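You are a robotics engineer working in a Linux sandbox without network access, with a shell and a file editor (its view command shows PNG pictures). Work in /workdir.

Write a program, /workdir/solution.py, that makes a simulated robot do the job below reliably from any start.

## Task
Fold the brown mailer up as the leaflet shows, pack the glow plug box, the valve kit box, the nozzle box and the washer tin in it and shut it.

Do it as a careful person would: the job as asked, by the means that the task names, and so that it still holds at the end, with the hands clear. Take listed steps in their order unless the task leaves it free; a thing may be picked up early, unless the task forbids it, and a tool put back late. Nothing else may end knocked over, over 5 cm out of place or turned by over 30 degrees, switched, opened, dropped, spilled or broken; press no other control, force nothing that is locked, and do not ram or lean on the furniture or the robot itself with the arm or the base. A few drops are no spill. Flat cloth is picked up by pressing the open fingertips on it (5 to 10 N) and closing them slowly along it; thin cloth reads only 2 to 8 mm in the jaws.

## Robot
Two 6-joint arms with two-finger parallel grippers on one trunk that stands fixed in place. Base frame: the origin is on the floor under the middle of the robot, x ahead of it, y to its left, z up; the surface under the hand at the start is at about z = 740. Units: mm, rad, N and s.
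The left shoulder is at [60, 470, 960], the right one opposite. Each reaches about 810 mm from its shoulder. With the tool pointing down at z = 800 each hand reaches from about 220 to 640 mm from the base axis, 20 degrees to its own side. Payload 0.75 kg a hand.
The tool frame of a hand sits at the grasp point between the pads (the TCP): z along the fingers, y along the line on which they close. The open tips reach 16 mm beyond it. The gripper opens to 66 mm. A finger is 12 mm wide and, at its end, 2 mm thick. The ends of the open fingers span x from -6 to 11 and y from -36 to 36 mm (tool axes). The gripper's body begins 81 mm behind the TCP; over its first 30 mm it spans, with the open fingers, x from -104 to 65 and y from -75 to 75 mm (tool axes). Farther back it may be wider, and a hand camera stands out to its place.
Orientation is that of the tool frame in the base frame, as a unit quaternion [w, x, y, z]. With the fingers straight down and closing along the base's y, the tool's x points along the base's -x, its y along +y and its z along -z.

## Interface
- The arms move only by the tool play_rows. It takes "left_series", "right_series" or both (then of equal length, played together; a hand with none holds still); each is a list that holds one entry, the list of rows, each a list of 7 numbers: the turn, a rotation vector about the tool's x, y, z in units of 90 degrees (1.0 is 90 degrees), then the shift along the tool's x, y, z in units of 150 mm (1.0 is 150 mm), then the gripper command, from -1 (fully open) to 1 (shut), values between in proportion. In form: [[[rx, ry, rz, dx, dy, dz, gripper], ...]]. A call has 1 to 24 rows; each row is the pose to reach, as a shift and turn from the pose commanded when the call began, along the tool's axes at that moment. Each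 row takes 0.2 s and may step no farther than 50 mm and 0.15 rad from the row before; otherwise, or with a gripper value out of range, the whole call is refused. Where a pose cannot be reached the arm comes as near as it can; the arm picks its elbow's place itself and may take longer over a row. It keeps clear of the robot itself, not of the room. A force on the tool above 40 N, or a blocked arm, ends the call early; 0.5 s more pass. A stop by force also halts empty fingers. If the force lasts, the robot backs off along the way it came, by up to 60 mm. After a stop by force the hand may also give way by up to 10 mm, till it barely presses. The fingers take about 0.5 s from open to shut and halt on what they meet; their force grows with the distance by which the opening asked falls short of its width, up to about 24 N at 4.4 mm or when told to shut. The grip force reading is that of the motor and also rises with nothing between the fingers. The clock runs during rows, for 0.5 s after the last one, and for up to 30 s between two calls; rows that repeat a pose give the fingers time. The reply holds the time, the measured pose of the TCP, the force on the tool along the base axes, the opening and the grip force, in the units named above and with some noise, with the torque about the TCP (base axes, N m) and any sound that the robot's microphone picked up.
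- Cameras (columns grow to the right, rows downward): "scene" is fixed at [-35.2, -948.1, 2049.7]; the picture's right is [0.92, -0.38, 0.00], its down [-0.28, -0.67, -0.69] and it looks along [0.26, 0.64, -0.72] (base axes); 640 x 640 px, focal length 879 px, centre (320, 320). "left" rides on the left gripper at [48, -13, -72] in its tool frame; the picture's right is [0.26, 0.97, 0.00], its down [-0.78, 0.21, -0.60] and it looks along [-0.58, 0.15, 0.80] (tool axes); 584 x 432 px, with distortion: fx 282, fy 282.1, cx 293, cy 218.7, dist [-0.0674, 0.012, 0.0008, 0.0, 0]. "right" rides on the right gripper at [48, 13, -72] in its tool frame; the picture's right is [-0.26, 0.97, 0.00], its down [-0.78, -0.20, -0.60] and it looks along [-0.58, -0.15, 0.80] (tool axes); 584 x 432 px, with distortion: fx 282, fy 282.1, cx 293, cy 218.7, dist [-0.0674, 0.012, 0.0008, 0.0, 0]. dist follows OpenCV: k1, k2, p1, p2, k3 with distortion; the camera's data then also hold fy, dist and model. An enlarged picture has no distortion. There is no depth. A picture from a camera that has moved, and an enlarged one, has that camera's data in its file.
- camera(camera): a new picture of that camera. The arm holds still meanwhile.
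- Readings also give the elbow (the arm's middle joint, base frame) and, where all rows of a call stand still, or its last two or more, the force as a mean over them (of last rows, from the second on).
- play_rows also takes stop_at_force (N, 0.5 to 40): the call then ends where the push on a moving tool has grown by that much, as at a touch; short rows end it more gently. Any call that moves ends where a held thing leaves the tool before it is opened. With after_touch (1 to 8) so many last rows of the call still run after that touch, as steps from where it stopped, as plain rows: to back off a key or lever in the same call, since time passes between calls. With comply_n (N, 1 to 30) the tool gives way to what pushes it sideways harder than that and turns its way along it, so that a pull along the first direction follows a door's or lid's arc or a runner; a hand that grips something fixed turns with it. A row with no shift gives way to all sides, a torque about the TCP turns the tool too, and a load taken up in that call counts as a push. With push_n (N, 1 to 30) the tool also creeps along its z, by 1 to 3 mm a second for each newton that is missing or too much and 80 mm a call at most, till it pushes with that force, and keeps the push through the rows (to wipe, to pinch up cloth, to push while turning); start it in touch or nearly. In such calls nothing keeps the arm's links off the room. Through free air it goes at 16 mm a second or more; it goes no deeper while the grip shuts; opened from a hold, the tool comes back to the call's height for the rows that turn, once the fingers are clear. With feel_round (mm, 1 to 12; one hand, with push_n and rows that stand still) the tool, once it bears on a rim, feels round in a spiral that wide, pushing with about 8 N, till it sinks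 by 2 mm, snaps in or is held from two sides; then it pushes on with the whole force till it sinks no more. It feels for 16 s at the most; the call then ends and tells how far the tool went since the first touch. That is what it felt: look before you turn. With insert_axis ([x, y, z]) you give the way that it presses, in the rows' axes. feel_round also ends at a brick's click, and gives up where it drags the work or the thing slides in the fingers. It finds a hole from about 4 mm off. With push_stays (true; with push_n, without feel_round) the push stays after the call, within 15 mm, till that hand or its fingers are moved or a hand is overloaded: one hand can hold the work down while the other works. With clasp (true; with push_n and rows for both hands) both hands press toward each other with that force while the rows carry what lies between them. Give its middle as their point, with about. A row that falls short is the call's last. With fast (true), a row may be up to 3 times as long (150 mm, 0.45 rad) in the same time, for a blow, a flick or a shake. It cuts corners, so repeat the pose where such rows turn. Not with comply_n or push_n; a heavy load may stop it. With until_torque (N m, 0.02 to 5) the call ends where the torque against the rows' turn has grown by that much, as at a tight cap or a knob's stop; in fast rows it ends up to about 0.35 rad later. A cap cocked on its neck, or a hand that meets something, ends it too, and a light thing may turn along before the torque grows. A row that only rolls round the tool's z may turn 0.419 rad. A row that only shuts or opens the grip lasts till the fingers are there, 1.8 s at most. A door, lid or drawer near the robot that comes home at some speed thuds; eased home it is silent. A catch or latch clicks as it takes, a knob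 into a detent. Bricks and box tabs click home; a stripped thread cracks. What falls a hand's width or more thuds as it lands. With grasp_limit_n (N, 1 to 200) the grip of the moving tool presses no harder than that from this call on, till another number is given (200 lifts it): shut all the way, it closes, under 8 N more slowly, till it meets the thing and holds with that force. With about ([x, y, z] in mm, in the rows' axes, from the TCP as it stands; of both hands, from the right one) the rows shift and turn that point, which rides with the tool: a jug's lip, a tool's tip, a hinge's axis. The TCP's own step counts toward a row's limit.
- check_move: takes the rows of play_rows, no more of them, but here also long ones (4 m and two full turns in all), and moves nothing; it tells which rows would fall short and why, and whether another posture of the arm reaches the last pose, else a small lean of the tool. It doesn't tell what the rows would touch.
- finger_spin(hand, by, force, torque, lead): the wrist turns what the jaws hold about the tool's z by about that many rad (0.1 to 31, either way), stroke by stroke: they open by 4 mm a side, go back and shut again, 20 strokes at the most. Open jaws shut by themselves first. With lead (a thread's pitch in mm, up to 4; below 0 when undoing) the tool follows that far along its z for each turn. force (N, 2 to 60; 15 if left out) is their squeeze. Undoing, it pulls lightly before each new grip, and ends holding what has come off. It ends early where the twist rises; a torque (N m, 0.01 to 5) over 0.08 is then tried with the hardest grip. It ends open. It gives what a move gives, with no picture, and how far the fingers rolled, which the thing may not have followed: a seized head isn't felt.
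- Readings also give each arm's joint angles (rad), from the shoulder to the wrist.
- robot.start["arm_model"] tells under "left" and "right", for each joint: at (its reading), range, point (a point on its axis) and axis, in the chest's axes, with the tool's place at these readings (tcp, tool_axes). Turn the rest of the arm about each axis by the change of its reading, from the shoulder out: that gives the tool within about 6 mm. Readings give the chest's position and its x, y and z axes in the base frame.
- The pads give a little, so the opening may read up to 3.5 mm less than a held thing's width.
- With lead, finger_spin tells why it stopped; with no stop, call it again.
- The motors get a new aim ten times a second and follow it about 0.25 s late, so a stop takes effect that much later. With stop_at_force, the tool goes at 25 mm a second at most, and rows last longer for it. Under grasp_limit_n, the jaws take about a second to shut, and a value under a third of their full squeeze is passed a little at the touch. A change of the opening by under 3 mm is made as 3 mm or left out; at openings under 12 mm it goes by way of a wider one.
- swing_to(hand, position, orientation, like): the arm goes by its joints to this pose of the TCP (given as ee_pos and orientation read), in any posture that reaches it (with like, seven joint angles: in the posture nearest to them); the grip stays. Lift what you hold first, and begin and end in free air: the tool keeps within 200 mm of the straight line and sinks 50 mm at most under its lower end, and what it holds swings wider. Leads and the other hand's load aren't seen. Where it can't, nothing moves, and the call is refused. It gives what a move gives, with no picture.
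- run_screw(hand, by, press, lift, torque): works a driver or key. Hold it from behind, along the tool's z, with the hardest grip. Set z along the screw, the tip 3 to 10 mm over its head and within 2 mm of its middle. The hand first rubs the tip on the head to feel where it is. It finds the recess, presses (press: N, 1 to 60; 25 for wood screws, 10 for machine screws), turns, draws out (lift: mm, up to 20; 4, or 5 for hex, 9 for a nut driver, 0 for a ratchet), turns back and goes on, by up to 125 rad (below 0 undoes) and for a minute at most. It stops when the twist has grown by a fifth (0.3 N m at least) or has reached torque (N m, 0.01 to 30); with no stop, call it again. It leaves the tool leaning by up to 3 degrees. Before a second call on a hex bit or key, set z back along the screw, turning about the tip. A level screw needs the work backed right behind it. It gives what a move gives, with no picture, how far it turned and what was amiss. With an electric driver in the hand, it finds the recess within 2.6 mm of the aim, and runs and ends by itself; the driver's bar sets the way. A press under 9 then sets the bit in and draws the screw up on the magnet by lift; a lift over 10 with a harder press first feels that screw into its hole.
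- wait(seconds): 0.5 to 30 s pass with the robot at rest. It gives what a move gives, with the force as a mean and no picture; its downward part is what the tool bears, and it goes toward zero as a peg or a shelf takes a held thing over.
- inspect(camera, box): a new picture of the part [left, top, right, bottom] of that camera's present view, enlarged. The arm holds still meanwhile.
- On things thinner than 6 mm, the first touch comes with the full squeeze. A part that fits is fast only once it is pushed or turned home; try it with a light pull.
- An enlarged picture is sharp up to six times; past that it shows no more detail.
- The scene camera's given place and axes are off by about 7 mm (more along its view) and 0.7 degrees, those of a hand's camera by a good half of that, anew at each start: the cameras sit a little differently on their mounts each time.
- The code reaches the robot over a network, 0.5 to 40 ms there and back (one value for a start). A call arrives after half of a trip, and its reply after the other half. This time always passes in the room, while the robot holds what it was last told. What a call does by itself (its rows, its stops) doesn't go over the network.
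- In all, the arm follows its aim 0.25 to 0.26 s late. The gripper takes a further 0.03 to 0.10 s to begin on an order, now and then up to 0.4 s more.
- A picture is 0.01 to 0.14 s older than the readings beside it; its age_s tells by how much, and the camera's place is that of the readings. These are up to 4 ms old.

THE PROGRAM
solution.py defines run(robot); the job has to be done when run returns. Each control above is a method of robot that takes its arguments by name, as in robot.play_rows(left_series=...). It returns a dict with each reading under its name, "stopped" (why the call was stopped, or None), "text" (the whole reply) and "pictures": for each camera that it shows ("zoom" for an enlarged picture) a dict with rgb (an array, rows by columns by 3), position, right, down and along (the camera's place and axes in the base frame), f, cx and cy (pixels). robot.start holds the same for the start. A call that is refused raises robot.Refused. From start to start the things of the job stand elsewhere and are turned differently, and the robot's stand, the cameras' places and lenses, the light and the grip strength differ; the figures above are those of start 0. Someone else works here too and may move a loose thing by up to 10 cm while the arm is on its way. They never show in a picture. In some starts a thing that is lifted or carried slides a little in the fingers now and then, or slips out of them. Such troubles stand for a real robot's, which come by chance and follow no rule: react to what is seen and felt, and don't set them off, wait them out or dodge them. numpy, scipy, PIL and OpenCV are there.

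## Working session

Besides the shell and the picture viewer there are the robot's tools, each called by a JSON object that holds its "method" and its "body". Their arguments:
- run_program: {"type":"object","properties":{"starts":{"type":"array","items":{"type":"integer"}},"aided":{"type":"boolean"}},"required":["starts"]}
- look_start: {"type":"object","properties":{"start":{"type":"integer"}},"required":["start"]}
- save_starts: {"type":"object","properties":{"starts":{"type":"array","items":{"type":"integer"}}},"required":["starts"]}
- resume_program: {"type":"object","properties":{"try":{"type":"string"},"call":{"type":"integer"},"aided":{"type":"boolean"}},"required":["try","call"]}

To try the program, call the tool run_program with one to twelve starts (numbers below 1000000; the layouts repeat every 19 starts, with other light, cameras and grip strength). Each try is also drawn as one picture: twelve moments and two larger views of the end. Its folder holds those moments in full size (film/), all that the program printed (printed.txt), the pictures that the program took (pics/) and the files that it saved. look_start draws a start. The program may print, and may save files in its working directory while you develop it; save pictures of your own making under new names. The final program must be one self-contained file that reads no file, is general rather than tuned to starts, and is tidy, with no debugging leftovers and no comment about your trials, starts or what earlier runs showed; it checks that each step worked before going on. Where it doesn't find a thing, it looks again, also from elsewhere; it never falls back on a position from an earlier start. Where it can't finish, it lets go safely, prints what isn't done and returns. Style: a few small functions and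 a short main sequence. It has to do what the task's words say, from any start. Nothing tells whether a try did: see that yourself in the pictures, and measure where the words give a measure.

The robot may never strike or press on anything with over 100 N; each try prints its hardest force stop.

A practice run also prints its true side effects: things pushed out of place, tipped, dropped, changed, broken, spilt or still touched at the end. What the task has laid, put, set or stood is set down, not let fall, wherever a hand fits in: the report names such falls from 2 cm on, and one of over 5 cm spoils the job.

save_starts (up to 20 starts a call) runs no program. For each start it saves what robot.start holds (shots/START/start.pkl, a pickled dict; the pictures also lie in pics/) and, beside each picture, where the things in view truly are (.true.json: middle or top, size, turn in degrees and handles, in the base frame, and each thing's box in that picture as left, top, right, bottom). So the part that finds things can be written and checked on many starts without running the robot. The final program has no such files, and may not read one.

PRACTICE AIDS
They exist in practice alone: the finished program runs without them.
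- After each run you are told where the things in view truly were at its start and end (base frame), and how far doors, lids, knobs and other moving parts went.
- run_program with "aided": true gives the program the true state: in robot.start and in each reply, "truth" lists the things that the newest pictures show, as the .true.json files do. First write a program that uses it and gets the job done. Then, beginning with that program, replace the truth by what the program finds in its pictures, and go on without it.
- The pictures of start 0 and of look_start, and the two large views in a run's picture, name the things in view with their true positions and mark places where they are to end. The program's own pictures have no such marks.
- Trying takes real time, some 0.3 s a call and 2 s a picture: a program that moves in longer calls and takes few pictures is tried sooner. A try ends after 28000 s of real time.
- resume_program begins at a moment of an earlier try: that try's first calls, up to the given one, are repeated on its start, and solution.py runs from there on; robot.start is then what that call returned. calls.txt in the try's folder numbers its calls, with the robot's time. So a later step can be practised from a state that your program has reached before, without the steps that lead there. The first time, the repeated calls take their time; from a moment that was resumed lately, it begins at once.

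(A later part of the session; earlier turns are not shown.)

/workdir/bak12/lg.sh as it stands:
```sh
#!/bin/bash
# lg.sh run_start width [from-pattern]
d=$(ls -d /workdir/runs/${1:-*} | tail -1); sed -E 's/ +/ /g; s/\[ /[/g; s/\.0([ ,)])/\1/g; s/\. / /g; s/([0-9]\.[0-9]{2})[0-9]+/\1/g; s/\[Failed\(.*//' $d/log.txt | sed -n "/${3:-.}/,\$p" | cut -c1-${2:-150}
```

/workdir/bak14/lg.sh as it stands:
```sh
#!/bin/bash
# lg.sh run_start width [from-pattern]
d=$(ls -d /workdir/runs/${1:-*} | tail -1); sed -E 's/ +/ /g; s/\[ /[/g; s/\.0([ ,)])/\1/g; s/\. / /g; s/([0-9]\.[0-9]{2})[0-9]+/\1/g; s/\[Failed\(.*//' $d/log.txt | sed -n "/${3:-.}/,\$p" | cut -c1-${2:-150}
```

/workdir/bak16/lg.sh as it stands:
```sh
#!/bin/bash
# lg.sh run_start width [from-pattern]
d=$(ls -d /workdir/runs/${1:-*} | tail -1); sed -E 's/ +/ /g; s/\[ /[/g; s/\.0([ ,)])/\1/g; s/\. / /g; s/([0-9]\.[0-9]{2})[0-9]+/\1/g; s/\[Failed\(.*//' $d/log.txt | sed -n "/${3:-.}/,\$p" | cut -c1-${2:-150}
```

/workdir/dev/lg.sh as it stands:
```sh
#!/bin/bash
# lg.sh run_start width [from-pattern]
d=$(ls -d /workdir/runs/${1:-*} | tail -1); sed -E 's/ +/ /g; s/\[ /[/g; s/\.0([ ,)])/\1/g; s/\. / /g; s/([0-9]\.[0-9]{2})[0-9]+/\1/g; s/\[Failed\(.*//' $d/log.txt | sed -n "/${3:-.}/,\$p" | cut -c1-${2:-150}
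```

```bash
cd /workdir/dev; ./lg.sh 106_start100 140 'mark s3' | grep -Ev "^(go|way|there|@)" | head -50; echo ======; ./lg.sh 106_start95 140 'mark s5' | grep -Ev "^(go|way|there)" | sed -n '1,135p' | grep -Ev "^(look 0.[6-9]|thread)"
```

```text
== mark s3 120 257.3
here [422.2 4.9 740 ] -3 inf [] 
choose 0.26 [34, 0, 0, -1]
look 0.94 51 [-0.1 1.4 -0.1] 0.1
gripped 1.8
 #132 FW=80 x=408 y=31 yaw=14
look 0.89 211 [1 2.1 0.3] 0.4
here [408.5 27.6 740 ] 13 4.31 [3.8 2.7 0.5 4.8] 
choose 3.81 [38, 7, 90, -10, -16]
look 0.95 42 [-0.6 -1.2 -0.9] 0.2
landed -2.7 [-3.1 4.7 9 ]
landed 0 [-2 3.2 11.7]
 #147 y=34
edge 58.5 3 [-8.3 5.7 26.6]
rolled 46.5 26 [-7.6 7.6 20.3]
look 0.7 206 [2.9 0.3 1.3] -0.1
look 0.92 221 [3.2 -0.1 0.6] -0.2
gauge back earL 3 1 0.0
choose 3.79 [np.float64(36.99), 7, 90, -10, -16]
look 0.82 37 [-1.9 -0.8 0.1] 0.0
landed -0.3 [-5.2 6 9.7]
edge 59.8 2.7 [-9 8.7 27.1]
rolled 47.1 26 [-5.1 7.7 18.7]
look 0.72 214 [2.3 1.2 0.4] 0.0
look 0.92 224 [2.6 0.9 -0.1] -0.0
gauge back earL 3 1.1 0.1
choose 3.79 [np.float64(37.04), 7, 90, -10, -16]
look 0.93 42 [-1.9 -0.3 -0.6] 0.1
landed -1 [-2.3 3.1 9.7]
edge 58.1 3.5 [-6.6 7.5 25.5]
rolled 49.4 26 [-5.4 9.7 21.1]
look 0.7 208 [3.2 0.8 1.1] -0.2
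look 0.92 223 [3.5 0.5 0.4] -0.3
gauge back earL 3 1.1 0.1
choose 3.8 [np.float64(36.94), 7, 90, -10, -16]
look 0.93 42 [-2.2 -0.6 -0.4] 0.2
 #190 x=411
landed -2.8 [-0.9 1.3 8.7]
landed 1.7 [0.4 -0.3 12.6]
edge 57.5 4 [-9.1 7.2 27 ]
rolled 48.8 26 [-6.5 8.6 21.5]
look 0.7 210 [2.7 0.6 1.2] -0.1
look 0.93 224 [3 0.3 0.6] -0.2
gauge back earL 3 1 0.2
choose 3.8 [np.float64(36.89), 7, 90, -10, -16]
look 0.91 41 [-1.6 -0.5 -0.4] 0.2
landed -2.3 [-2.9 4.5 8 ]
landed 0.6 [-2 2.9 12.4]
edge 58.1 3.8 [-11 10.5 28.6]
rolled 49.1 26 [-7 9 20.2]
======
== mark s5 197 398.0
here [401.6 184.1 740 ] 9 5.02 [1.2 0.8 1.8 5.5 0.1 0.3 1.8] 
@197
@201
choose 0.2 [34, 0, 0, -1]
@204
gripped 1.7
 #210 FW=80 BW=80 x=420 y=182 yaw=-19
@213
here [407.6 177.2 740 ] -20 2.62 [0.8 0.6 0.4 0.3 3.1 0.3 0.7 1.8] 
@215
choose 0.82 [30, -90, 180]
@217
hold 4 -29 [-5 -6.9 27 ] [3.1 2.9 2.4]
@222
look 0.58 74 [0 1.8 -0.4] 0.3
@230
gauge back earL 86 1.5 -0.8
@232
look 0.55 152 [0.3 0.9 4 ] 0.2
 #236 LFE=69
 #237 LFE=152 FW=74
 #239 LFE=86
@240
gauge front earL 88 0.7 86.5
choose 0.31 [37, 32, 8, 1]
@242
 #246 LIW=50 LWT=6 LOW=2
 #247 LIW=58 LWT=9
gripped 1.7
 #248 LIW=86 LWT=13 RIW=2 ROW=2 RWT=3 z=760 tilt=8
 #249 LWT=30 RWT=7 y=179 z=773 tilt=13
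 #250 LIW=10 LWT=108
 #251 LIW=7 LWT=111
 #252 LIW=11 LWT=61 LOW=0 RIW=0 ROW=-0 RWT=0 y=182 z=742 tilt=0
choose 2.38 [-11, 32, 8, 1]
@253
look 0.33 71 [-0.3 0.8 -0.1] 0.2
 #256 LWT=51
gripped 0.0
FAILED the innerL panel is not in the grip
@260
@263
@265
look 0.48 180 [-2.9 2 1.7] -0.1
look 0.57 179 [-2.9 1.8 1.6] -0.2
gauge front 73 1.2 73.6
gauge back 80 4 79.8
gauge lid -1 1.3 0.5
gauge front earL 88 0.9 86.5
gauge back earL 86 6 -0.8
gauge outerL 24 4.4 0.1
gauge innerL 41 6 11.0
@267
look 0.47 167 [-0.9 2.2 0.8] -0.1
look 0.52 164 [-0.1 2.1 0.8] -0.3
look 0.45 164 [-0.8 2.2 0.9] -0.1
gauge front 72 0.6 73.6
gauge back 82 4 79.8
gauge lid -2 1 0.5
gauge front earL 79 4 86.5
gauge back earL 84 6 -0.8
gauge outerL 26 4.7 0.1
gauge innerL 56 3.4 11.0
@270
look 0.33 118 [1.1 2.7 2 ] -0.6
look 0.52 135 [1.9 2.4 0.4] -0.7
look 0.36 134 [-0.9 1.1 1.5] -0.2
gauge front 72 1 73.6
gauge back 82 4 79.8
gauge lid -1 4 0.5
gauge front earL 92 4 86.5
gauge back earL 79 5.7 -0.8
gauge outerL 4 1.6 0.1
gauge innerL 26 5.3 11.0
@272
look 0.54 126 [-2.5 2.3 1.7] 0.3
look 0.59 135 [-3.4 2.2 2 ] 0.6
gauge front 73 0.6 73.6
gauge back 78 4 79.8
gauge lid 2 4 0.5
gauge front earL 81 2.3 86.5
gauge back earL 85 5.6 -0.8
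gauge outerL 31 5.5 0.1
gauge innerL 64 6 11.0
here [405.8 179.8 740 ] -20 2.28 [0.8 2.1 0.3 0.6 2.8] 
@274
choose 0.78 [30, -90, 180]
@277
hold 9 -34 [-4.5 -6.9 31.2] [7.4 1 0.9]
choose 2.11 [-11, 32, 8, 1]
@282
look 0.41 79 [2.7 -1.4 -2.3] 0.2
 #285 LIW=7 LWT=38
 #286 LIW=11 LWT=47
gripped 0.0
FAILED the innerL panel is not in the grip
@289
@292
@294
look 0.45 178 [6 2.5 -0.3] -0.8
gauge front 72 0.5 73.6
gauge back 80 4 79.7
gauge lid 0 0.9 0.5
gauge front earL 77 4 86.4
gauge back earL 93 6 -0.7
gauge outerL 2 1.3 0.0
gauge innerL 58 1.7 11.0
@296
look 0.59 204 [-0.5 -0.8 -0.3] -0.2
look 0.59 201 [-0.5 -0.8 -0.3] -0.2
gauge back 80 4 79.7
gauge front earL 74 5.6 86.4
gauge back earL 81 6 -0.7
@298
gauge back 80 0.6 79.7
gauge front earL 84 1.7 86.4
gauge back earL 68 5.9 -0.7
@300
```

```bash
cd /workdir/dev; ./lg.sh 106_start95 330 '^@215' | sed -n '1,22p'; ./lg.sh 106_start95 150 'mark s4' | grep -E "^(gauge| #|thread)" | head -30; cat ov.py; sed -n 1,400p see.py
```

```text
@215
go [0 0.] 0 13
way [420 192 740.] -20 0 0.0
there 0.3 2.62 [0.7 0.6 0.5 1.2 3.1 0.2 0.7 5.4] 
way [420 186 740.] -25 -5 0.0
there 0.3 2.62 [0.7 0.6 0.4 0.2 3.2 0.2 0.7 1.7] 
way [444 210 740.] -15 5 0.0
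there 0.2 2.62 [0.6 0.7 0.6 4.8 3.2 0.2 0.7] 
way [444 216 740.] -25 -5 0.0
there 0.3 2.62 [0.6 0.7 0.6 0.2 3.2 0.2 0.8 2.3] 
way [408 222 740.] -25 -5 0.0
there 0.4 2.62 [0.7 0.6 0.9 1.4 3.1 0.3 0.6 5.8] 
choose 0.82 [30, -90, 180]
@217
go [0 0.] 0 21
look 0.95 57 [1.2 2.3 -0.4] 0.5
hold 4 -29 [-5 -6.9 27 ] [3.1 2.9 2.4]
thread 7.57 [(1.1, 40, 120, 5), (1.1, 40, 120, 5), (0.8, 40, 120, 5), (0.6, 40, 120, -10), (0.3, 40, 120, -25), (0, 40, 120, -40), (0, 40, 120, -40), (0.1, 40, 120, -40), (0.3, 40, 120, -25), (0.4, 40, 140, 5), (0.5, 40, 140, 20), (0.6, 40, 140, 20)]
@222
go [0.2 -0 ] 6.5 22
look 0.58 74 [0 1.8 -0.4] 0.3
@230
 #155 LIW=5
 #156 LIW=14 LWT=5
 #157 LIW=23 LWT=7
 #158 LIW=38 LWT=5
 #159 LIW=53 LWT=2
 #160 LIW=22 LWT=0
gauge innerL 15 2.4 22.4
gauge innerL 19 2 22.4
 #173 LIW=33 LWT=2
 #174 LIW=42 LWT=5
 #175 LIW=49 LWT=8
 #176 LIW=61 LWT=1
 #177 LIW=31
gauge innerL 36 1.8 30.8
thread 28.95 [(2.1, 50, 72, 37), (14.7, 50, 91, 37), (3.3, 75, 72, 22), (1.7, 62, 52, 6), (1.7, 62, 52, 6), (0.6, 62, 52, 6), (0.4, 62, 52, 6), (0.2, 
thread 8.51 [(1.6, 40, 72, 7), (2.1, 40, 72, 7), (1.3, 50, 72, 7), (0.8, 62, 72, 22), (0.7, 62, 52, 6), (0.3, 50, 52, 6), (0.2, 50, 52, 6), (0.2, 50, 
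 #185 LOW=-12 BW=115 L=2 z=747 tilt=3
 #186 LOW=-0 LBE=-3 RBE=-3 BW=138 z=741 tilt=0
 #187 LBE=-13 RBE=-10 BW=141
 #188 LBE=-0 RBE=-1 BW=83 L=1
gauge back 83 4 82.7
gauge back 84 4 82.7
gauge back 83 0.7 82.7
 #210 FW=80 BW=80 x=420 y=182 yaw=-19
thread 7.57 [(1.1, 40, 120, 5), (1.1, 40, 120, 5), (0.8, 40, 120, 5), (0.6, 40, 120, -10), (0.3, 40, 120, -25), (0, 40, 120, -40), (0, 40, 120, -40), 
gauge back earL 86 1.5 -0.8
thread 6.21 [(0.4, 40, 141, 66), (1.7, 40, 141, 81), (0.7, 40, 141, 81), (0.2, 40, 141, 81), (0.2, 40, 141, 66), (0.1, 40, 121, 36), (0.1, 40, 101, 6)
 #236 LFE=69
 #237 LFE=152 FW=74
 #239 LFE=86
# ov.py run cols scale call,call,...
import sys,glob,cv2,numpy as np
d=sorted(glob.glob('/workdir/runs/'+(sys.argv[1] if sys.argv[1]!='last' else '*')))[-1]
fs=sorted(glob.glob(d+'/ov_*.jpg')); cols=int(sys.argv[2]); s=float(sys.argv[3]); num=lambda f:int(f.split('ov_')[1][:-4])
if len(sys.argv)>4: fs=[min(fs,key=lambda f:abs(num(f)-int(i))) for i in sys.argv[4].split(',')]
ims=[cv2.putText(cv2.resize(cv2.imread(f),(int(584*s),int(432*s)),interpolation=cv2.INTER_AREA),f.split('ov_')[1][:-4],(3,14),0,.5,(0,255,255)) for f in fs]
while len(ims)%cols: ims.append(ims[0]*0)
cv2.imwrite('/workdir/pics/m.png',np.vstack([np.hstack(ims[i:i+cols]) for i in range(0,len(ims),cols)])); print([num(f) for f in fs])


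def panels():
    """The blank's panels: parent, a point on the crease, the way from the crease to the far edge, and the outline."""
    def both(half):
        return half + [(x, -y) for x, y in half[::-1]]

    found = {"base": (None, (0, 0), (1, 0), both([(-54, 93), (54, 93)])),
             "front": ("base", (-54, 0), (-1, 0), both([(-112, 11), (-112, 91), (-54, 91)])),
             "back": ("base", (54, 0), (1, 0), both([(54, 91), (112, 91)])),
             "lid": ("back", (112, 0), (1, 0), both([(112, 83), (217, 83)])),
             "flap": ("lid", (217, 0), (1, 0), both([(217, 78), (250, 78), (263, 73), (268.5, 60)]))}
    ear = [(57, 90), (57, 141.5), (94, 141.5), (108, 116), (109.5, 90)]
    for s, side in ((1, "L"), (-1, "R")):
        for name, parent, x, y, outline in (
                ("front ear", "front", -83, 90, [(-x, y) for x, y in ear]), ("back ear", "back", 83, 90, ear),
                ("wing", "lid", 175, 82, [(113, 82), (121, 101), (132, 113), (145, 124), (158, 132), (193, 132), (209.5, 82)]),
                ("outer", "base", 0, 93, [(-55.5, 93), (-55.5, 151), (55.5, 151), (55.5, 93)]),
                ("top", "outer" + side, 0, 151, [(-55.5, 151), (-52, 158), (52, 158), (55.5, 151)]),
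                ("inner", "top" + side, 0, 158, [(-51.5, 158), (-49, 216.5), (49, 216.5), (51.5, 158)])):
            found[name + side] = (parent, (x, s * y), (0, s), [(x, s * y) for x, y in outline])
    return {name: (parent, vec(*at, 1.5), vec(*way, 0), cv2.convexHull(np.array(outline, "f4"))[:, 0].astype(float))
            for name, (parent, at, way, outline) in found.items()}


def rims(step=4):
    """Points along every panel's outline, with the outward direction and the panel's number."""
    rows = []
    for k, (_, _, _, outline) in enumerate(PANELS.values()):
        for a, b in zip(outline, np.roll(outline, -1, 0)):
            length = np.linalg.norm(b - a)
            t, n = (b - a) / length, max(1, int((length - 3) / step))
            rows += [(*(a + t * (1.5 + f * (length - 3))), 1.5, t[1], -t[0], 0, k) for f in (np.arange(n) + 0.5) / n]
    rows = np.array(rows)
    x, y = np.abs(rows[:, :2]).T
    rows = rows[~((rows[:, 0] < -111) & (y < 13) | (y > 216) & (x > 15) & (x < 41))]
    return rows[:, :3], rows[:, 3:6], rows[:, 6].astype(int)


PANELS = panels()
NAMES = list(PANELS)
RIM, RIM_OUT, RIM_PANEL = rims()


def width(name):
    """How far a panel reaches from its crease."""
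    _, at, way, outline = PANELS[name]
    return ((outline - at[:2]) @ way[:2]).max()


class Mailer:
    """The place and axes of the mailer's base and the angle of each crease."""

    def __init__(self, p, R, angles=None):
        self.p, self.R, self.angles = p, R, dict(angles or dict.fromkeys(NAMES, 0.0))

    @property
    def bearing(self):
        return np.degrees(np.arctan2(self.R[1, 0], self.R[0, 0]))

    def at(self, x, y, z=0.0):
        return self.p + self.R @ vec(x, y, z)

    def levelled(self):
        return Mailer(vec(*self.p[:2], TABLE), Rz(self.bearing), self.angles)

    def bent(self, changes):
        """The mailer with other angles at some creases, and shifted or turned by the changes dx, dy and turn."""
        angles = {**self.angles, **changes}
        return Mailer(self.p + vec(angles.pop("dx", 0), angles.pop("dy", 0), 0), Rz(angles.pop("turn", 0)) @ self.R, angles)

    def frames(self):
        """For each panel the turn and shift that take it from the flat blank into the room."""
        found = {"base": (self.R, self.at(0, 0))}
        folds = turn([cross(way, UP) * np.radians(self.angles[name]) for name, (_, _, way, _) in PANELS.items()])
        for E, (name, (parent, crease, _, _)) in zip(folds[1:], list(PANELS.items())[1:]):
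            R, t = found[parent]
            found[name] = (R @ E, t + R @ (crease - E @ crease))
        return np.array([f[0] for f in found.values()]), np.array([f[1] for f in found.values()])

    def frame(self, name):
        """A panel's point on its crease and its axes: away from the crease, along it, and out of the inner face."""
        parent, at, way, _ = PANELS[name]
        R, t = (a[NAMES.index(name)] for a in self.frames())
        return R @ at + t, R @ np.c_[way, cross(UP, way), UP]

    def rim(self, eye):
        """The outline points on the faces turned to the eye, their outward directions and the faces' normals."""
        R, t = (a[RIM_PANEL] for a in self.frames())
        P, normal = np.einsum("nij,nj->ni", R, RIM) + t, R[:, :, 2]
        normal = normal * np.sign(((eye - P) * normal).sum(1))[:, None]
        return P + 1.5 * normal, np.einsum("nij,nj->ni", R, RIM_OUT), normal

    def meets(self, eye, P):
        """How far along the lines of sight through P the first panel lies (1 is at P)."""
        first = np.full(len(P), np.inf)
        for R, t, (_, _, _, outline) in zip(*self.frames(), PANELS.values()):
            e, d = (eye - t) @ R, (P - eye) @ R
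            f = (1.5 + 1.5 * np.sign(e[2]) - e[2]) / (d[:, 2] + 1e-9)
            hit, side = (e + f[:, None] * d)[:, None, :2] - outline, np.roll(outline, -1, 0) - outline
            inside = (side[:, 0] * hit[..., 1] - side[:, 1] * hit[..., 0] > 0).all(1) & (f > 0)
            first = np.where(inside, np.minimum(first, f), first)
        return first


class View:
    """A picture and the place it was taken from."""

    def __init__(self, picture, pose=None):
        self.picture = picture
        axes = Rotation.from_matrix(np.c_[picture["right"], picture["down"], picture["along"]]).as_matrix()
        self.p, self.R = pose or (vec(*picture["position"]), axes)
        self.rgb = cv2.GaussianBlur(picture["rgb"].astype("f4"), (0, 0), 0.7) + 8
        self.red = np.clip(np.log(self.rgb[..., 0] / self.rgb[..., 1]), -0.2, 0.25)
        glare = np.clip((self.rgb[..., 0] - 245) / 12, 0, 1) * np.clip((255 - self.rgb[..., 2]) / 25, 0, 1)
        self.red = np.where(glare > 0, np.maximum(self.red, 0.2 * glare), self.red).astype("f4")
        self.free = np.ones(self.red.shape, "f4")

    def project(self, P, pose=None):
        p, R = pose or (self.p, self.R)
        c, C = self.picture, (P - p) @ R
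        x, y = C[..., 0] / np.maximum(C[..., 2], 1), C[..., 1] / np.maximum(C[..., 2], 1)
        k1, k2, p1, p2, k3 = c.get("dist", np.zeros(5))
        r = np.minimum(x * x + y * y, 3)
        f = 1 + r * (k1 + r * (k2 + r * k3))
        x, y = x * f + 2 * p1 * x * y + p2 * (r + 2 * x * x), y * f + p1 * (r + 2 * y * y) + 2 * p2 * x * y
        return np.stack([c["cx"] + c["f"] * x - 0.5, c["cy"] + c.get("fy", c["f"]) * y - 0.5], -1)

    def hide_fingers(self, p, R, opening, *held):
        for corners in [(FINGER + vec(0, opening / 2, 0)) * (1, s, 1) for s in (1, -1)] + list(held):
            hull = cv2.convexHull(self.project(p + corners @ R.T).clip(-3000, 3000).astype("i4"))
            cv2.fillConvexPoly(self.free, hull, 0)
        self.free = cv2.erode(self.free, np.ones((17, 17)))

    def chart(self, middle, half, cell, z=TABLE):
        """The pixels that show a square of the level plane z; rows run along x and columns along y."""
        g = np.arange(-half, half, cell)
        return self.project(np.stack(np.broadcast_arrays(middle[0] + g[:, None], middle[1] + g, z), -1))


def sample(image, uv):
    uv = np.asarray(uv, "f4").reshape(len(uv), -1, 2)
    return cv2.remap(image, uv[..., 0], uv[..., 1], cv2.INTER_LINEAR)


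def largest(mask):
    labels = ndimage.label(mask)[0]
    return labels == 1 + np.bincount(labels.ravel(), minlength=2)[1:].argmax()


def visible(view, mailer, among=slice(None)):
    """Which outline points can be seen, and which of them stand against something else than card."""
    P, out, normal = (a[among] for a in mailer.rim(view.p))
    ray = (P - view.p) / np.linalg.norm(P - view.p, axis=1)[:, None]
    slant = -(ray * normal).sum(1)
    seen = (sample(view.free, view.project(P))[:, 0] > 0.99) & (mailer.meets(view.p, P) > 0.985) & (slant > 0.15)
    behind = mailer.meets(view.p, P + out * (4 / np.maximum(slant, 0.4))[:, None])
    return seen & (behind > 1.04), np.isinf(behind)


def edges(view, mailer, reach):
    """Searches across the outline for the picture's edge: its pixels, their normals and how clear it is."""
    seen, clear = visible(view, mailer)
    index = np.flatnonzero(seen & (clear | (reach <= 4)))
    P, out, normal = (a[index] for a in mailer.rim(view.p))
    if len(index) < 5:
        return index, P[:, :2], P[:, :2], np.zeros(len(index))
    uv = view.project(P)
    t = view.project(P + cross(out, normal)) - uv
    n = t[:, ::-1] * (1, -1) / np.linalg.norm(t, axis=1)[:, None]
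    n *= np.sign((n * (view.project(P + out) - uv)).sum(1))[:, None]
    s = np.arange(-reach - 3.5, reach + 3.6, 0.5)
    line = uv[:, None] + s[:, None] * n[:, None]
    rgb, red, free, s = sample(view.rgb, line), sample(view.red, line), sample(view.free, line), s[7:-7]
    a, b = rgb[:, 5:-9], rgb[:, 9:-5]
    step = np.linalg.norm(a - b, axis=2) / (np.linalg.norm(rgb[:, 2:-12] + rgb[:, 12:-2], axis=2) + 100) * 2
    gate = np.where(clear[index, None], np.clip((red[:, :-14] - red[:, 14:]) / 0.2, 0, 1), 0.6)
    score = step * gate * free[:, :-14] * free[:, 14:] * (1 - 0.3 * (s / reach) ** 2)
    i, k = np.arange(len(index)), score.argmax(1).clip(1, len(s) - 2)
    bend = np.minimum(step[i, k - 1] - 2 * step[i, k] + step[i, k + 1], -1e-6)
    shift = s[k] + np.clip(0.25 * (step[i, k - 1] - step[i, k + 1]) / bend, -0.3, 0.3)
    return index, uv + shift[:, None] * n, n, np.clip(score[i, k] / 0.06 - 0.6, 0, 1)


def settle(misses, x, weight, noise):
    """A robust Gauss-Newton step on parameters of unit spread; gives them, the misses that remain and the spread that does."""
    e = misses(x)
    J = np.stack([(misses(x + d) - e) / 1e-3 for d in np.eye(len(x)) * 1e-3], 1)
    for _ in range(4):
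        w = weight / (1 + (e / noise) ** 2) ** 2 / (2 * noise) ** 2
        doubt = np.linalg.inv(J.T @ (J * w[:, None]) + np.eye(len(x)))
        d = -doubt @ (J.T @ (w * e) + x)
        x, e = x + d, e + J @ d
    return x, e, np.sqrt(np.diag(doubt))


def fit(view, first, doubts, reaches, spread):
    """Moves the mailer and the creases named in doubts (degrees) till the outline lies on the picture's edges."""
    spread = np.r_[spread, list(doubts.values())]
    x = np.zeros(len(spread))

    def model(x):
        x = x * spread
        angles = {**first.angles, **{name: first.angles[name] + d for name, d in zip(doubts, x[6:])}}
        return Mailer(first.p + x[:3], turn(x[3:6]) @ first.R, angles)

    for reach in reaches:
        index, uv, n, weight = edges(view, model(x), reach)
        x, e, doubt = settle(lambda x: ((view.project(model(x).rim(view.p)[0][index]) - uv) * n).sum(1), x, weight, max(reach / 4, 0.6))
    view.matched = (index, (weight > 0.3) & (np.abs(e) < 1.5))
    mailer = model(x)
    mailer.doubts = dict(zip(doubts, (doubt * spread)[6:]))
    return mailer, view.matched[1].sum() / max(len(index), 30)


def fit_lens(arm, pictures):
    """Finds how the camera truly sits on the hand from the outline of the open fingers."""
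    view = View({**pictures[0], "rgb": np.max([p["rgb"] for p in pictures], 0)})
    lines = (((-5, 0, 0), (10, 0, 0), 0.15, 0.85), ((5, 2.4, 0), (0.21, 0.4, -1), 2, 30), ((-5, 0, 0), (-0.35, 0.09, -1), 2, 30))
    P, along = np.array([[(vec(*p) + vec(0, arm.opening / 2, 0) + k * vec(*d)) * (1, s, 1), vec(*d) * (1, s, 1)]
                         for s in (1, -1) for p, d, a, b in lines for k in np.linspace(a, b, 9)]).transpose(1, 0, 2)
    lens, found = lambda x: (arm.mount[0] + arm.mount[1] @ x[:3] * 4, turn(x[3:] * 0.005) @ arm.mount[1]), []
    for x in vec(*product((0, -1.5, 1.5), (0, -1.5, 1.5), (0, -2, 2), [0], [0], [0])):
        for reach in (25, 15, 8, 4, 3, 2):
            uv = view.project(P, lens(x))
            n = (view.project(P + along / 10, lens(x)) - uv)[:, ::-1] * (1, -1)
            n *= (np.sign((n * (uv - uv.reshape(2, -1, 2).mean(1).repeat(27, 0))).sum(1)) / np.linalg.norm(n, axis=1))[:, None]
            s = np.arange(-reach - 1, reach + 1.1, 0.25)
            light = sample(view.rgb, uv[:, None] + s[:, None] * n[:, None]).max(2)
            rise = light[:, 8:] - light[:, :-8]
            uv = uv + s[4:-4][rise.argmax(1), None] * n
            x, e, _ = settle(lambda x: ((view.project(P, lens(x)) - uv) * n).sum(1), x, rise.max(1) > 15, max(reach / 4, 0.4))
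        found.append(((1 / (1 + e * e)).mean(), lens(x)))
    share, arm.lens = max(found + [(0.6, arm.lens)], key=lambda f: f[0]); LAST[:] = [share]


def search(view, mailer, middle, half, turns):
    """Where the mailer's flat parts match the red-to-green steps of the table's plane best."""
    uv = view.chart(middle, half + 300, 4, TABLE + 3)
    chart, known = sample(view.red, uv), sample(view.free, uv)
    chart = cv2.GaussianBlur((np.where(np.abs(chart) > 0.249, 0.1, chart) * known).astype("f4"), (0, 0), 1.2)
    level, sky, best = Mailer(np.zeros(3), np.eye(3), mailer.angles), vec(0, 0, 1e5), (-np.inf,)
    P, out, _ = level.rim(sky)
    lone = np.isinf(level.meets(sky, P + 7 * out)) & (P[:, 2] < 6)
    for angle in turns:
        pattern = np.zeros((151, 151), "f4")
        for sign in (1, -1):
            np.add.at(pattern, tuple(np.round(((P - sign * 7 * out)[lone] @ Rz(angle).T)[:, :2] / 4 + 75).astype(int).T), sign)
        match = cv2.matchTemplate(chart, pattern, cv2.TM_CCORR)
        i, j = np.unravel_index(match.argmax(), match.shape)
        best = max(best, (match[i, j], middle[0] - half + 4 * i, middle[1] - half + 4 * j, angle))
    return Mailer(vec(*best[1:3], TABLE), Rz(best[3]), mailer.angles)


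def overlap(views, first, doubts):
    """Changes what is named in doubts till the mailer covers the most card, and the least else, in the pictures."""
    def model(x):
        return first.bent({name: np.clip(first.angles[name] + d, 0, 125) if name in NAMES else d for name, d in zip(doubts, x * spread)})

    def worth(x):
        corners, total = [np.insert(panel[3], 2, 1.5, 1) @ R.T + t for panel, R, t in zip(PANELS.values(), *model(x).frames())], 0
        for view, card in zip(views, cards):
            mask = np.zeros(card.shape, "u1")
            for part in np.split(view.project(np.vstack(corners)), np.cumsum([len(c) for c in corners[:-1]])):
                cv2.fillConvexPoly(mask, ((part - 1) * 16 / 3).clip(-1e5, 1e5).astype("i4"), 1, shift=4)
            total += (card * mask).sum()
        return total - 25 * x @ x

    cards = [cv2.resize(((view.red - 0.08) / 0.05).clip(-1, 1) * view.free, None, fx=1 / 3, fy=1 / 3, interpolation=cv2.INTER_AREA) for view in views]
    spread, chance = vec(*doubts.values()), np.random.default_rng(0)
    x, scatter = np.zeros(len(doubts)), np.eye(len(doubts))
    for _ in range(16):
        best = np.array(sorted(chance.multivariate_normal(x, scatter, 70), key=worth)[-10:])
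        x, scatter = best.mean(0), 0.45 * scatter + 0.055 * (best - x).T @ (best - x)
    return model(x)
```

```bash
cd /workdir/dev; python3 ov.py 106_start95 2 1 224,232,234,242; sed -n '222,234p' ../runs/106_start95/calls.txt; ls ../runs/106_start95/film | head -20
```

```text
[224, 232, 234, 242]
222 525.0 s play_rows
223 531.4 s play_rows
224 531.4 s camera
225 533.8 s play_rows
226 539.3 s play_rows
227 540.8 s play_rows
228 544.3 s wait
229 549.7 s play_rows
230 550.8 s play_rows
231 554.8 s play_rows
232 554.9 s camera
233 560.7 s play_rows
234 560.7 s camera
00_0s.png
01_37s.png
02_64s.png
03_106s.png
04_157s.png
05_207s.png
06_300s.png
07_395s.png
08_579s.png
09_810s.png
10_905s.png
11_999s.png
```

View /workdir/pics/m.png

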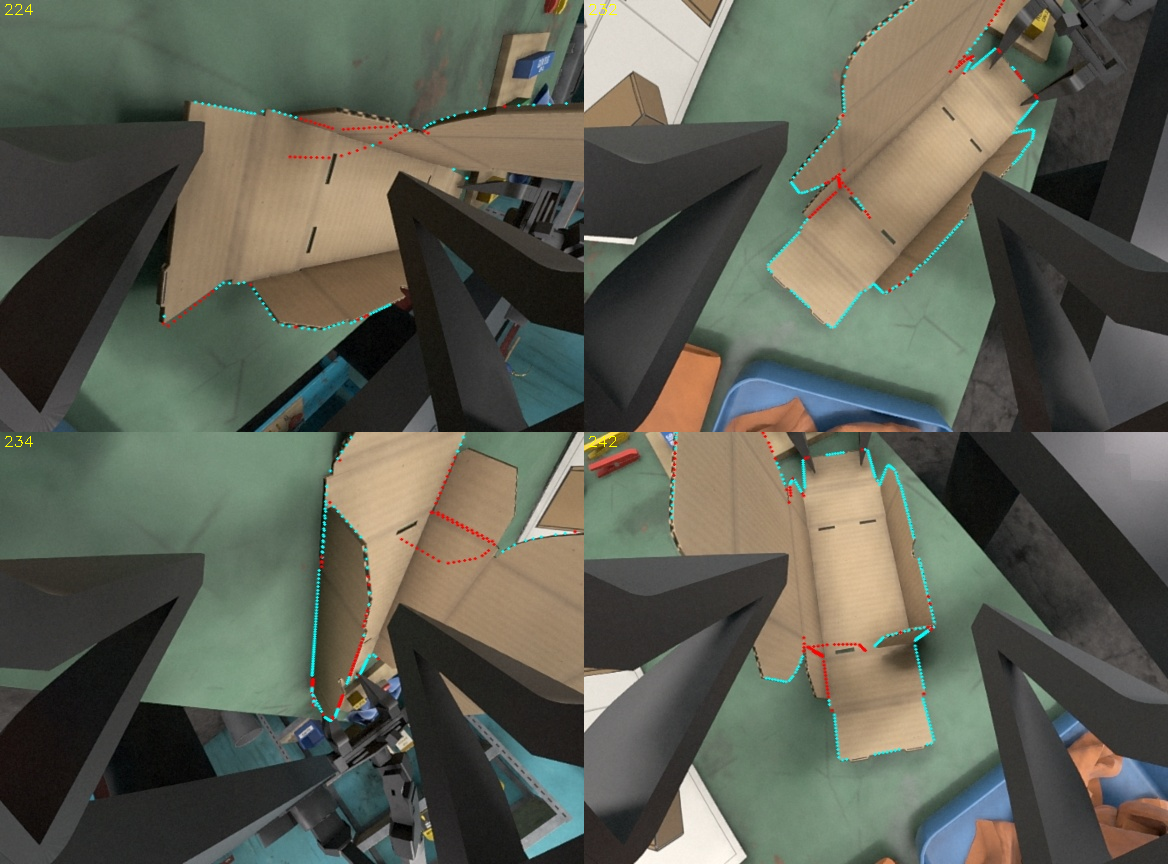

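```bash
cd /workdir/dev; ./lg.sh 106_start91 170 'mark s7' | grep -Ev "^(go|way|there|look 0.[6-9])" | head -60; echo =====; ./lg.sh 106_start102 150 'mark s11' | grep -Ev "^(go|way|there|look 0.[6-9])" | head -60; echo ====; ./lg.sh 106_start99 200 'mark s9' | grep -E "^(hover|find|FAIL)" | head -20
```

```text
== mark s7 359 799.3
here [346.2 328.4 740 ] -12 inf [] 
@359
@362
choose 1.81 [34, 0, 15, -1]
@365
gripped 1.8
 #371 x=316 yaw=20
 #372 x=299 y=287 yaw=64 tilt=2
 #373 x=313 y=241 yaw=108
 #374 x=355 y=210 yaw=148
 #375 x=361 yaw=152
 #376 y=207
 #377 tilt=0
@378
here [370.8 221.5 740 ] 153 inf [] 
@380
choose 0 [34, 0, 0, -1]
@382
 #387 L=-1
gripped 1.8
 #388 x=387 y=221 yaw=162
@391
@393
choose 4.37 [62, 98, 0]
 why [62, 98, 0] 1 wingL/f=3.4|
 why [62, 98, 0] -1 |
 why (62, 90, 0) 1 wingL/f=7.0|
 why (62, 90, 0) -1 |
 why (62, 90, 180) 1 wingL/f=7.0|room=3.8
 why (62, 90, 180) -1 |
@395
 #397 L=6 z=745 tilt=4
look 0.56 71 [0.8 1.1 -0.6] 0.3
 #399 BW=90 L=-1 x=364 y=224 z=741 yaw=148 tilt=0
 #401 LWT=95 LIW=85
hold 9 -29 [2.5 5.4 19.6] [0.2 0.7 0.2]
choose 1.5 [50, -4, -90, 0, 8]
@401
look 0.03 1 [-0 2.4 -0.1] 0.0
landed 0.3 [0.9 1.8 8.7]
edge 60 0.4 [-1.4 2.1 18.1]
rolled 55.3 26 [-5.8 3.1 22.2]
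@414
look 0.1 47 [-0.6 1.2 -0 ] -0.5
gauge innerR -2 1.5 0.5
choose 1.56 [np.float64(50.50), -4, -90, 0, 8]
@417
@420
choose 6 None
 why (62, 98, 0) 1 [1.5 3 0.1 -3 ]wingL/f=3.8|[1.5 3.1 0.3 -3.1]
 why (62, 98, 0) -1 [1.5 -0.2 -0.1 0.2]|
 why (62, 98, 180) 1 [1.5 3 0.1 0.1]wingL/f=3.8|[1.5 3.1 0.3 0.1]
 why (62, 98, 180) -1 [1.5 -0.1 -0.1 -3 ]|[1.5 -0.1 -0.3 -3.1]
FAILED the right hand has no way to get there
@423
gauge front 97 6 88.0
gauge back 89 0.7 90.1
gauge lid 1 4 -1.0
gauge wingL 88 0.8 90.9
=====
== mark s11 684 1657.1
here [367.8 212 740 ] 17 0.31 [0.6 0.2 0.1] 
@684
gauge flap 2 0.7 0.5
gauge lid 0 0.5 -0.4
choose 0.53 [30, 0, -15, 1]
@687
 #692 TF=3
gripped 1.8
 #693 L=9 TF=35 nox=380 glx=405 wax=372
 #694 BW=90 TF=70
 #696 L=1 TF=36 yaw=19 vay=255 gly=225
@697
gauge flap 35 0.6 36.5
gauge lid 2 4 0.8
@699
gauge lid 3 0.7 0.8
choose 0.11 [0, 0, -1]
@701
 #705 L=36 TF=44 x=413 y=224 yaw=17 nox=406 noy=169 vax=379 vay=263 glx=439 gly=233 wax=398 way=215
 #706 L=26 TF=40
 #707 L=22
@707
look 0.26 86 [-1.8 1.4 -1.3] -0.4
gauge flap 37 1 37.9
gauge lid 25 0.4 21.8
choose 0 [0, 0, 1]
@709
 #713 L=49 TF=45 x=453 y=236 nox=446 noy=181 vax=420 vay=277 glx=479 gly=245 wax=438 way=228
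 #714 L=32 TF=39
 #715 L=28
@715
look 0.19 59 [-0.9 1.3 -0.2] -0.4
look 0.54 251 [41 4.7 -0.9] -0.9
look 0.49 231 [41.1 4.7 -1.1] -1.0
gauge flap 89 2.6 37.9
gauge lid 29 4 27.8
@717
look 0.08 52 [-0.1 3.7 -1.9] -0.4
look 0.52 263 [41.1 3.5 -1.4] -0.5
look 0.35 162 [38.8 2.7 -3.1] -2.0
gauge flap 34 1.2 37.9
gauge lid 31 0.5 27.8
@719
look 0.06 10 [1 0.8 -1.2] 0.0
gauge flap 42 2.7 37.9
gauge lid 28 0.6 27.8
choose 0 [0, 0, 1]
@721
 #725 L=41 TF=42 x=489 y=247 nox=484 noy=191 vax=459 vay=289 glx=517 gly=255 wax=475 way=238
 #726 L=30 TF=38
@726
look 0.1 71 [0.7 0.8 -0.4] -0.3
look 0.57 174 [38.5 0.8 1.1] -0.6
gauge flap 62 3.3 37.9
gauge lid 29 0.6 30.1
@728
look 0.24 81 [1.1 4.2 -1.3] -0.2
gauge flap 42 0.5 37.9
gauge lid 31 0.3 30.1
====
hover right 0.5
find wash [463.7 -76.5 761 ] 0 nozz [395.3 -10.9 762 ] 102
hover right 0.3
find
hover left 0.5
find nozz [393.4 -11.7 762 ] 100
hover left 1.7
find
hover right 0.8
find wash [461.5 -76.5 761 ] 0 nozz [396.2 -10.4 762 ] 94
hover right 0.4
find
hover right 0.5
find wash [459.2 -80.1 761 ] 0 nozz [393.2 -11.5 762 ] 98
hover left 1.7
find nozz [393 -10.5 762 ] 98 valv [508.1 5.3 761 ] 104
FAILED the glow plug box was not found
hover right 0.5
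find wash [463.8 -76.5 761 ] 0 nozz [395.3 -10.8 762 ] 102
hover right 0.3
```

```bash
cd /workdir/dev; cat items.py pack.py lid.py
```

```text
class Thing:
    """A thing to pack: its size and hue, where it enters the box and ends (x, y), its turn there and the hand's roll."""

    def __init__(self, name, size, hue, entry, end, turned, roll):
        self.name, self.size, self.hue, self.round = name, vec(*size), hue, size[0] == size[1]
        self.entry, self.end, self.turned, self.roll, self.spins = entry, end, turned, roll, range(0, 360, 20 if self.round else 180)
        self.p, self.bearing, self.checked = None, 0.0, False

    def rim(self, bearing):
        """Points round its outline, from its middle."""
        ring = WAYS if self.round else vec((1, 1), (1, -1), (-1, 1), (-1, -1))
        return ring * self.size[:2] / 2 @ Rz(bearing)[:2, :2].T

    def corners(self):
        return self.p + np.vstack([np.insert(self.rim(self.bearing), 2, s * self.size[2] / 2, 1) for s in (1, -1)])


WAYS = np.array([Rz(a)[:2, 0] for a in range(0, 360, 10)])
PITCHES = range(-48, 49, 12)
THINGS = (("glow plug box", (104, 22, 20), (195, 255), (12, 0), (12, 0), 90, -24),
          ("washer tin", (43, 43, 18), (-25, 16), (-22, -4), (4, -4), 0, 0),
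          ("nozzle box", (58, 26, 20), (36, 72), (-13, -52), (-3, -49), 0, -10),
          ("valve kit box", (62, 36, 18), (85, 175), (-13, 48), (-4, 45), 0, 10))


def match(thing, hull, eye):
    """Lays a thing's silhouette on an outline in the plane of its top: the miss, its middle and its bearing."""
    rims = np.array([thing.rim(bearing) for bearing in range(0, 180, 180 if thing.round else 2)])
    middles, reach = np.tile(hull.mean(0), (len(rims), 1)), (hull @ WAYS.T).max(0)
    for _ in range(3):
        top = rims + middles[:, None]
        foot = eye[:2] + (top - eye[:2]) * eye[2] / (eye[2] + thing.size[2])
        miss = reach - (np.hstack([top, foot]) @ WAYS.T).max(1)
        middles = middles + 2 * miss @ WAYS / len(WAYS)
    miss = miss.std(1) + np.abs(miss.mean(1) + 1) / 3
    return miss.min(), *middles[miss.argmin()], 2.0 * miss.argmin()


def spot(view, thing, near, half, floor=BOARD):
    """Finds a thing by its colour and outline round a place, on the board or else lower down, and notes where it is."""
    uv, found = view.chart(near, half, 1, floor + thing.size[2]), [(2.5,)]
    hue, colour, light = cv2.cvtColor(sample(view.rgb - 8, uv), cv2.COLOR_RGB2HSV).transpose(2, 0, 1)
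    fitting = ((hue - thing.hue[0]) % 360 < np.ptp(thing.hue)) & (light > 25) & (sample(view.free, uv) > 0.5)
    glare = (colour < 0.13) & (light > 200)
    for least, more in product(np.arange(0.13, 0.75, 0.08), (False, glare)):
        mask = cv2.morphologyEx((fitting & (colour > least) | more).astype("u1"), cv2.MORPH_CLOSE, np.ones((7, 7)))
        for contour in cv2.findContours(mask, cv2.RETR_LIST, cv2.CHAIN_APPROX_SIMPLE)[0]:
            hull = cv2.convexHull(contour)
            if cv2.contourArea(contour, True) < 0 and 0.55 < cv2.contourArea(hull) / thing.size[:2].prod() < 2.8:
                found.append(match(thing, hull[:, 0, ::-1] + vec(*near[:2]) - half, view.p - (floor + thing.size[2]) * UP))
    miss, *place = min(found); LAST[:] = sorted(round(float(f[0]), 1) for f in found)[:3]
    if place:
        thing.p, thing.bearing = vec(*place[:2], floor + thing.size[2] / 2), place[2]
        around = sample(view.red, view.project(thing.p + np.c_[WAYS * (thing.size[:2] / 2 + 14), WAYS[:, 0] * 0] @ Rz(thing.bearing).T))
        if floor == BOARD and (around < 0).mean() > 0.6:
            return spot(view, thing, thing.p, 110, TABLE)
    return bool(place)


def hover(job, target, side):
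    """Takes the camera that gets there best over a place, a little to one side, and gives its picture."""
    def best(arm):
        p = job.station(arm, target, HANDS, 260)
        q, room = arm.solve(p, HANDS)
        aside = np.linalg.norm((p + HANDS @ arm.mount[0] - target - side)[:, :2], axis=1)
        cost = strain(q, room) + aside / 50 + np.linalg.norm(q - arm.aim, axis=1) / 6 + crowding(job, arm, p, HANDS, 66, job.mailer, (), 30, False)
        return cost.min(), arm, q[cost.argmin()]

    _, arm, q = min(map(best, job.arms), key=lambda found: found[0]); log('hover', arm.name, round(_, 1))
    make_room(job, arm)
    go(job, arm, q)
    return job.picture(arm)


def find(job, thing):
    """Looks for a thing where it was last seen, then all over the table."""
    places = [vec(430, y, BOARD) for y in (-110, -280, 60)] + [job.mailer.p]
    for k, place in enumerate([thing.p] * (thing.p is not None) + places * 2):
        view = hover(job, place, Rz(140 * k) @ vec(-80, 0, 0))
        seen = [other for other in job.things if spot(view, other, place, 250)]; log('find', *['%s %s %d' % (t.name[:4], t.p, t.bearing) for t in seen])
        if thing in seen:
            return
    raise Failed(f"the {thing.name} was not found")


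def inside(job, thing):
    return (np.abs((thing.corners() - job.mailer.p) @ job.mailer.R)[:, :2] < (58, 86)).all()


def ease(job, arm, poses, gap, raised):
    """The cost of the easiest of some poses (own cost, position, axes, option) that are reached from straight above, and its option."""
    own, p, R = (np.array([pose[k] for pose in poses]) for k in range(3))
    cost = own + np.max([strain(*arm.solve(p + up * UP, R)) for up in (0, 85)], 0)
    cost += crowding(job, arm, p + raised * UP, R, gap, job.mailer, (), 2, False)
    return cost.min(), poses[cost.argmin()][3]


def clearings(job):
    """Level, free places that both hands reach: on the bare table, or where a packed thing stood."""
    P = np.array(list(product(range(280, 440, 20), range(-80, 121, 20), [TABLE])))
    P = [*P[np.minimum(job.bench.read(job.bench.clear, P), job.bench.support(P)) > 55], *job.vacated]
    taken = np.vstack([cloud(job.mailer, NAMES)] + [thing.p for thing in job.things if thing.p is not None])
    return [p for p in P if np.linalg.norm((taken - p)[:, :2], axis=1).min() > 85]


def setting(job, thing, pitch, spin, place, up, at):
    """The hand's pose that holds a thing over a place or, without one, over a spot in the box."""
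    A = job.mailer.R @ Rz(thing.turned) @ Rx(thing.roll) if place is None else np.eye(3)
    p, R = job.mailer.at(*at, 3) if place is None else place, A @ Rz(spin) @ Ry(pitch) @ DOWN
    return p + np.abs(A[2]) @ thing.size / 2 * UP + up * A[:, 2] + 3 * R[:, 2], R


def transfer(job, thing):
    """Sets a thing in the box or, where no hand reaches both, on a clearing between the hands. Tells whether it is in the box."""
    def pick(pitch, spin, roll, up=0):
        R = Rz(thing.bearing + spin) @ Rx(roll) @ Ry(pitch) @ DOWN
        return thing.p + (3 - abs(roll) / 5) * R[:, 2] + up * UP, R

    def put(pitch, spin, place, up=0, at=thing.entry):
        return setting(job, thing, pitch, spin, place, up, at)

    def detour(place):
        far = lambda p: np.linalg.norm((p - job.left.points[1])[:2])
        return 0 if place is None else 3 + max(0, far(place) - 540) / 25 + 9 * (far(place) > far(thing.p) - 20)

    def plan(arm, pitch, places):
        spins = thing.spins
        a, grip = ease(job, arm, [(abs(r) / 15, *pick(pitch, s, r), (pitch, s, r)) for s in spins for r in (0, -11, 11, -22, 22)], wide, 20)
        b, goal = ease(job, arm, [(detour(p), *put(pitch, s, p, 0, thing.end), (pitch, s, p)) for p in places for s in (spins if p is None else range(0, 360, 20))],
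                       thing.size[1] + 5, 20 * (places[0] is not None))
        return a + b + abs(pitch) / 40, arm, grip, goal

    def holds():
        return abs(arm.opening - thing.size[1] + 1) < 6 or not job.real

    wide, others = min(66, thing.size[1] + 24), clearings(job)
    cost, arm, grip, goal = min((plan(arm, pitch, places) for arm in job.arms for pitch in PITCHES
                                 for places in ([None], others) if places), key=lambda found: found[0])
    log('transfer', thing.name, round(cost, 1), arm.name, grip, goal)
    if cost > 12:
        raise Failed(f"the {thing.name} is out of reach")
    job.costs.append((cost - detour(goal[2])) / 2)
    make_room(job, arm)
    (p, R), before, bearing = pick(*grip), thing.p, thing.bearing
    go(job, arm, arm.solve(p + R @ vec(20, 0, -45) + 25 * UP, R)[0])
    if job.real and not (spot(job.picture(arm), thing, before, 110) or thing.checked):
        log('nospot', LAST); find(job, thing)
        thing.checked = np.linalg.norm(thing.p - before) < 8
        return False
    thing.checked = False
    thing.bearing = bearing + (thing.bearing - bearing + 90) % 180 - 90; log('close', LAST[:1], thing.p - before, thing.bearing - bearing)
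    if np.linalg.norm(thing.p - before) > 25 or abs(thing.bearing - bearing) > 15:
        return False
    job.move(arm, (*pick(*grip, 30), wide), pick(*grip, 12), pick(*grip), step=20, rest=1)
    job.move(arm, (None, None, 0), rest=8, grasp_limit_n=9); show(job, 'grip', arm)
    p, R = pick(*grip)
    arm.taken_from = p, R, (thing.corners() - p) @ R
    job.move(arm, pick(*grip, 10), pick(*grip, 85))
    if holds():
        (arrive if goal[2] is None else go)(job, arm, arm.solve(*put(*goal, 80))[0], True)
    if holds():
        job.move(arm, put(*goal, 70), put(*goal, 20), put(*goal, 8), put(*goal, 2), put(*goal, 2, thing.end), put(*goal, -1, thing.end), step=15, rest=1); show(job, 'put', arm)
        kept, arm.taken_from = holds(), ()
        job.move(arm, (None, None, thing.size[1] + 5), rest=2)
        job.move(arm, put(*goal, 25, thing.end), put(*goal, 85), step=15)
    if arm.taken_from or not kept:
        arm.taken_from = (); log('lost')
        return find(job, thing)
    job.vacated.append(thing.p - thing.size[2] / 2 * UP)
    thing.p, thing.bearing = put(*goal, 3, thing.end)[0], goal[1] * (not thing.round)
    return goal[2] is None


def put_back(job, arm):
    """Sets what the hand holds down where it was taken from."""
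    (p, R, _), arm.taken_from = arm.taken_from, ()
    job.move(arm, (arm.pose[0] + 80 * UP, None, 0))
    go(job, arm, arm.solve(p + 80 * UP, R)[0], True)
    job.move(arm, (p + 10 * UP,), (p + UP,), step=15, rest=1)
    job.move(arm, (None, None, 66), rest=2)
    job.move(arm, (p + 80 * UP,))


def stow(job, thing):
    for _ in range(7):
        job.bench.level(thing.p)
        if inside(job, thing) or transfer(job, thing):
            return job.things.remove(thing)
    raise Failed(f"the {thing.name} could not be put in the box")


def find_things(job):
    stand_back(job)
    for thing in job.things:
        if thing.p is None and job.real:
            find(job, thing)


def pack(job):
    for thing in job.things[:]:
        stow(job, thing)
    if not job.real:
        shut(job)


def pinch(job, name, spot, course, slants, grip, touched=()):
    """Bends a crease between the fingertips, which follow a spot on the panel and one on its parent, given by (u, v, the way back from the crease).

    A row of the course holds the lid's angle, the crease's angle, the jaws' slack, the hand's least tilt against the parent and its push."""
    def state(row):
        return job.mailer.bent({"lid": row[0], name: row[1]})

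    def pose(row, pitch, lag, flip, out=0):
        (crease, bent), flat = state(row).frame(name), state((row[0], 0)).frame(name)[1]
        tip = bent @ vec(*spot[:2], -1.5)
        x, _, z = tip @ flat + vec(spot[2], 0, 1.5)
        tilt = max(np.radians(row[3] + lag), np.arctan2(z, x))
        axes, gap = flat @ Ry(-np.degrees(tilt)) @ Rx(pitch), min(66, (z / np.sin(tilt) if tilt > 0.3 else np.hypot(x, z)) + row[2])
        return crease + tip - axes @ vec(gap / 2, 0, out + abs(pitch) / 12), axes @ Rz(90 * flip), gap, -row[4] * UP

    def build(*option):
        return [pose(course[0], *option, 50)] + [pose(row, *option) for row in course], [job.mailer, *map(state, course)]

    option, like = choose(job, job.arm, build, [(abs(pitch) / 50 + lag / 50, pitch, lag, flip) for pitch, lag in slants for flip in (1, -1)], ["lid", name, *touched])
    arrive(job, job.arm, like)
    job.move(job.arm, pose(course[0], *option), step=15, grasp_limit_n=grip)
    for part in np.array_split(np.vstack([np.linspace(a, b, 5)[1:] for a, b in zip(course, course[1:])]), PARTS[1]):
        job.move(job.arm, *[pose(row, *option) for row in part], step=8); dbg(job, 'pinch')


def fold_wing(job, name):
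    s, lid = 1 if name[-1] == "L" else -1, job.mailer.angles["lid"]
    if job.mailer.angles[name] < 55:
        grips = [(abs(slant - 45) / 30, 33, 3 * s, -slant * s) for slant in range(15, 76, 10)]
        twist(job, name, grips, {name: (job.mailer.angles[name], 126, 66)}, ["lid"])
    course = [(job.mailer.angles[name] - 6, 8), (95, 4), (130, 0), (168, 0), *[(168, 0)] * 3, (130, 3), (96, 12)]
    pinch(job, name, (32, 6 * s, 32), [(lid, angle, slack, 55, 0) for angle, slack in course], product(range(-60, 61, 15), (0, 17, 33)), 200)
    withdraw(job, job.arm, 70)
    return 96


def bend_flap(job, name):
    grips = [(abs(slant) / 40 + abs(v) / 60, 30, v, slant) for slant in range(-30, 31, 15) for v in (0, -20, 20)]
    twist(job, name, grips, {name: (job.mailer.angles[name], 16, 71, 36), "lid": (job.mailer.angles["lid"], 9, 9, 1)}, ["lid"])
    return 35


def wing(job, side):
    if job.mailer.angles["wing" + side] < 88:
        hold(job, "R" if side == "L" else "L")
        until(job, "wing" + side, 90, fold_wing)


def pinch_flap(job, *rest):
    """Pinches the ridge between lid and flap, and goes on through some more rows."""
    lid, flap = job.mailer.angles["lid"], job.mailer.angles["flap"]
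    bent = min(lid + 18, 42)
    course = [(lid - 2, flap - 8, 10, 70, 0), (bent - 6, flap + 8, 8, 70, 0), (bent - 2, max(flap + 12, 65), 6, 70, 0),
              (bent, max(flap + 16, 100), 3, 68, 3), (bent + 2, 135, -2, 68, 5), *rest]
    pinch(job, "flap", (33, 0, 34), course, product(range(-30, 31, 10), [0]), 8, ["front"])


def fold_flap(job, name):
    until(job, name, 33, bend_flap)
    lid = job.mailer.angles["lid"]
    pinch_flap(job, (lid + 8, 105, 3, 68, 0), (lid + 2, 75, 12, 70, 0))
    withdraw(job, job.arm, 70)
    return 80


def tuck(job):
    """The pinched flap is steered in behind the front wall; then the rear finger presses the lid home."""
    pinch_flap(job, (45, 135, -3, 68, 5), (58, 135, -3, 64, 5), (70, 125, -3, 55, 5), (75, 75, 0, 0, 3), (82, 40, 0, 0, 3), (90, 0, 0, 0, 3),
               *[(91, -6, 0, -5, 14)] * 3)
    let_go(job, job.arm)
    job.mailer.angles.update(flap=90, lid=88)
    survey(job, "lid")


def press_lid(job, name):
    bear(job, job.arm, (-36, 0, 60), 20, 15, UPRIGHT, NAMES)
    let_go(job, job.arm)
    return 90


def shut(job):
    make_room(job, job.arm)
    if job.mailer.angles["lid"] < 64:
        survey(job, "flap", "lid")
        until(job, "flap", 55, fold_flap)
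        tuck(job)
    if job.mailer.angles["lid"] < 64:
        job.mailer.angles["flap"] = 75
        raise Failed("the flap did not go in behind the front wall")
    until(job, "lid", 87, press_lid)
```

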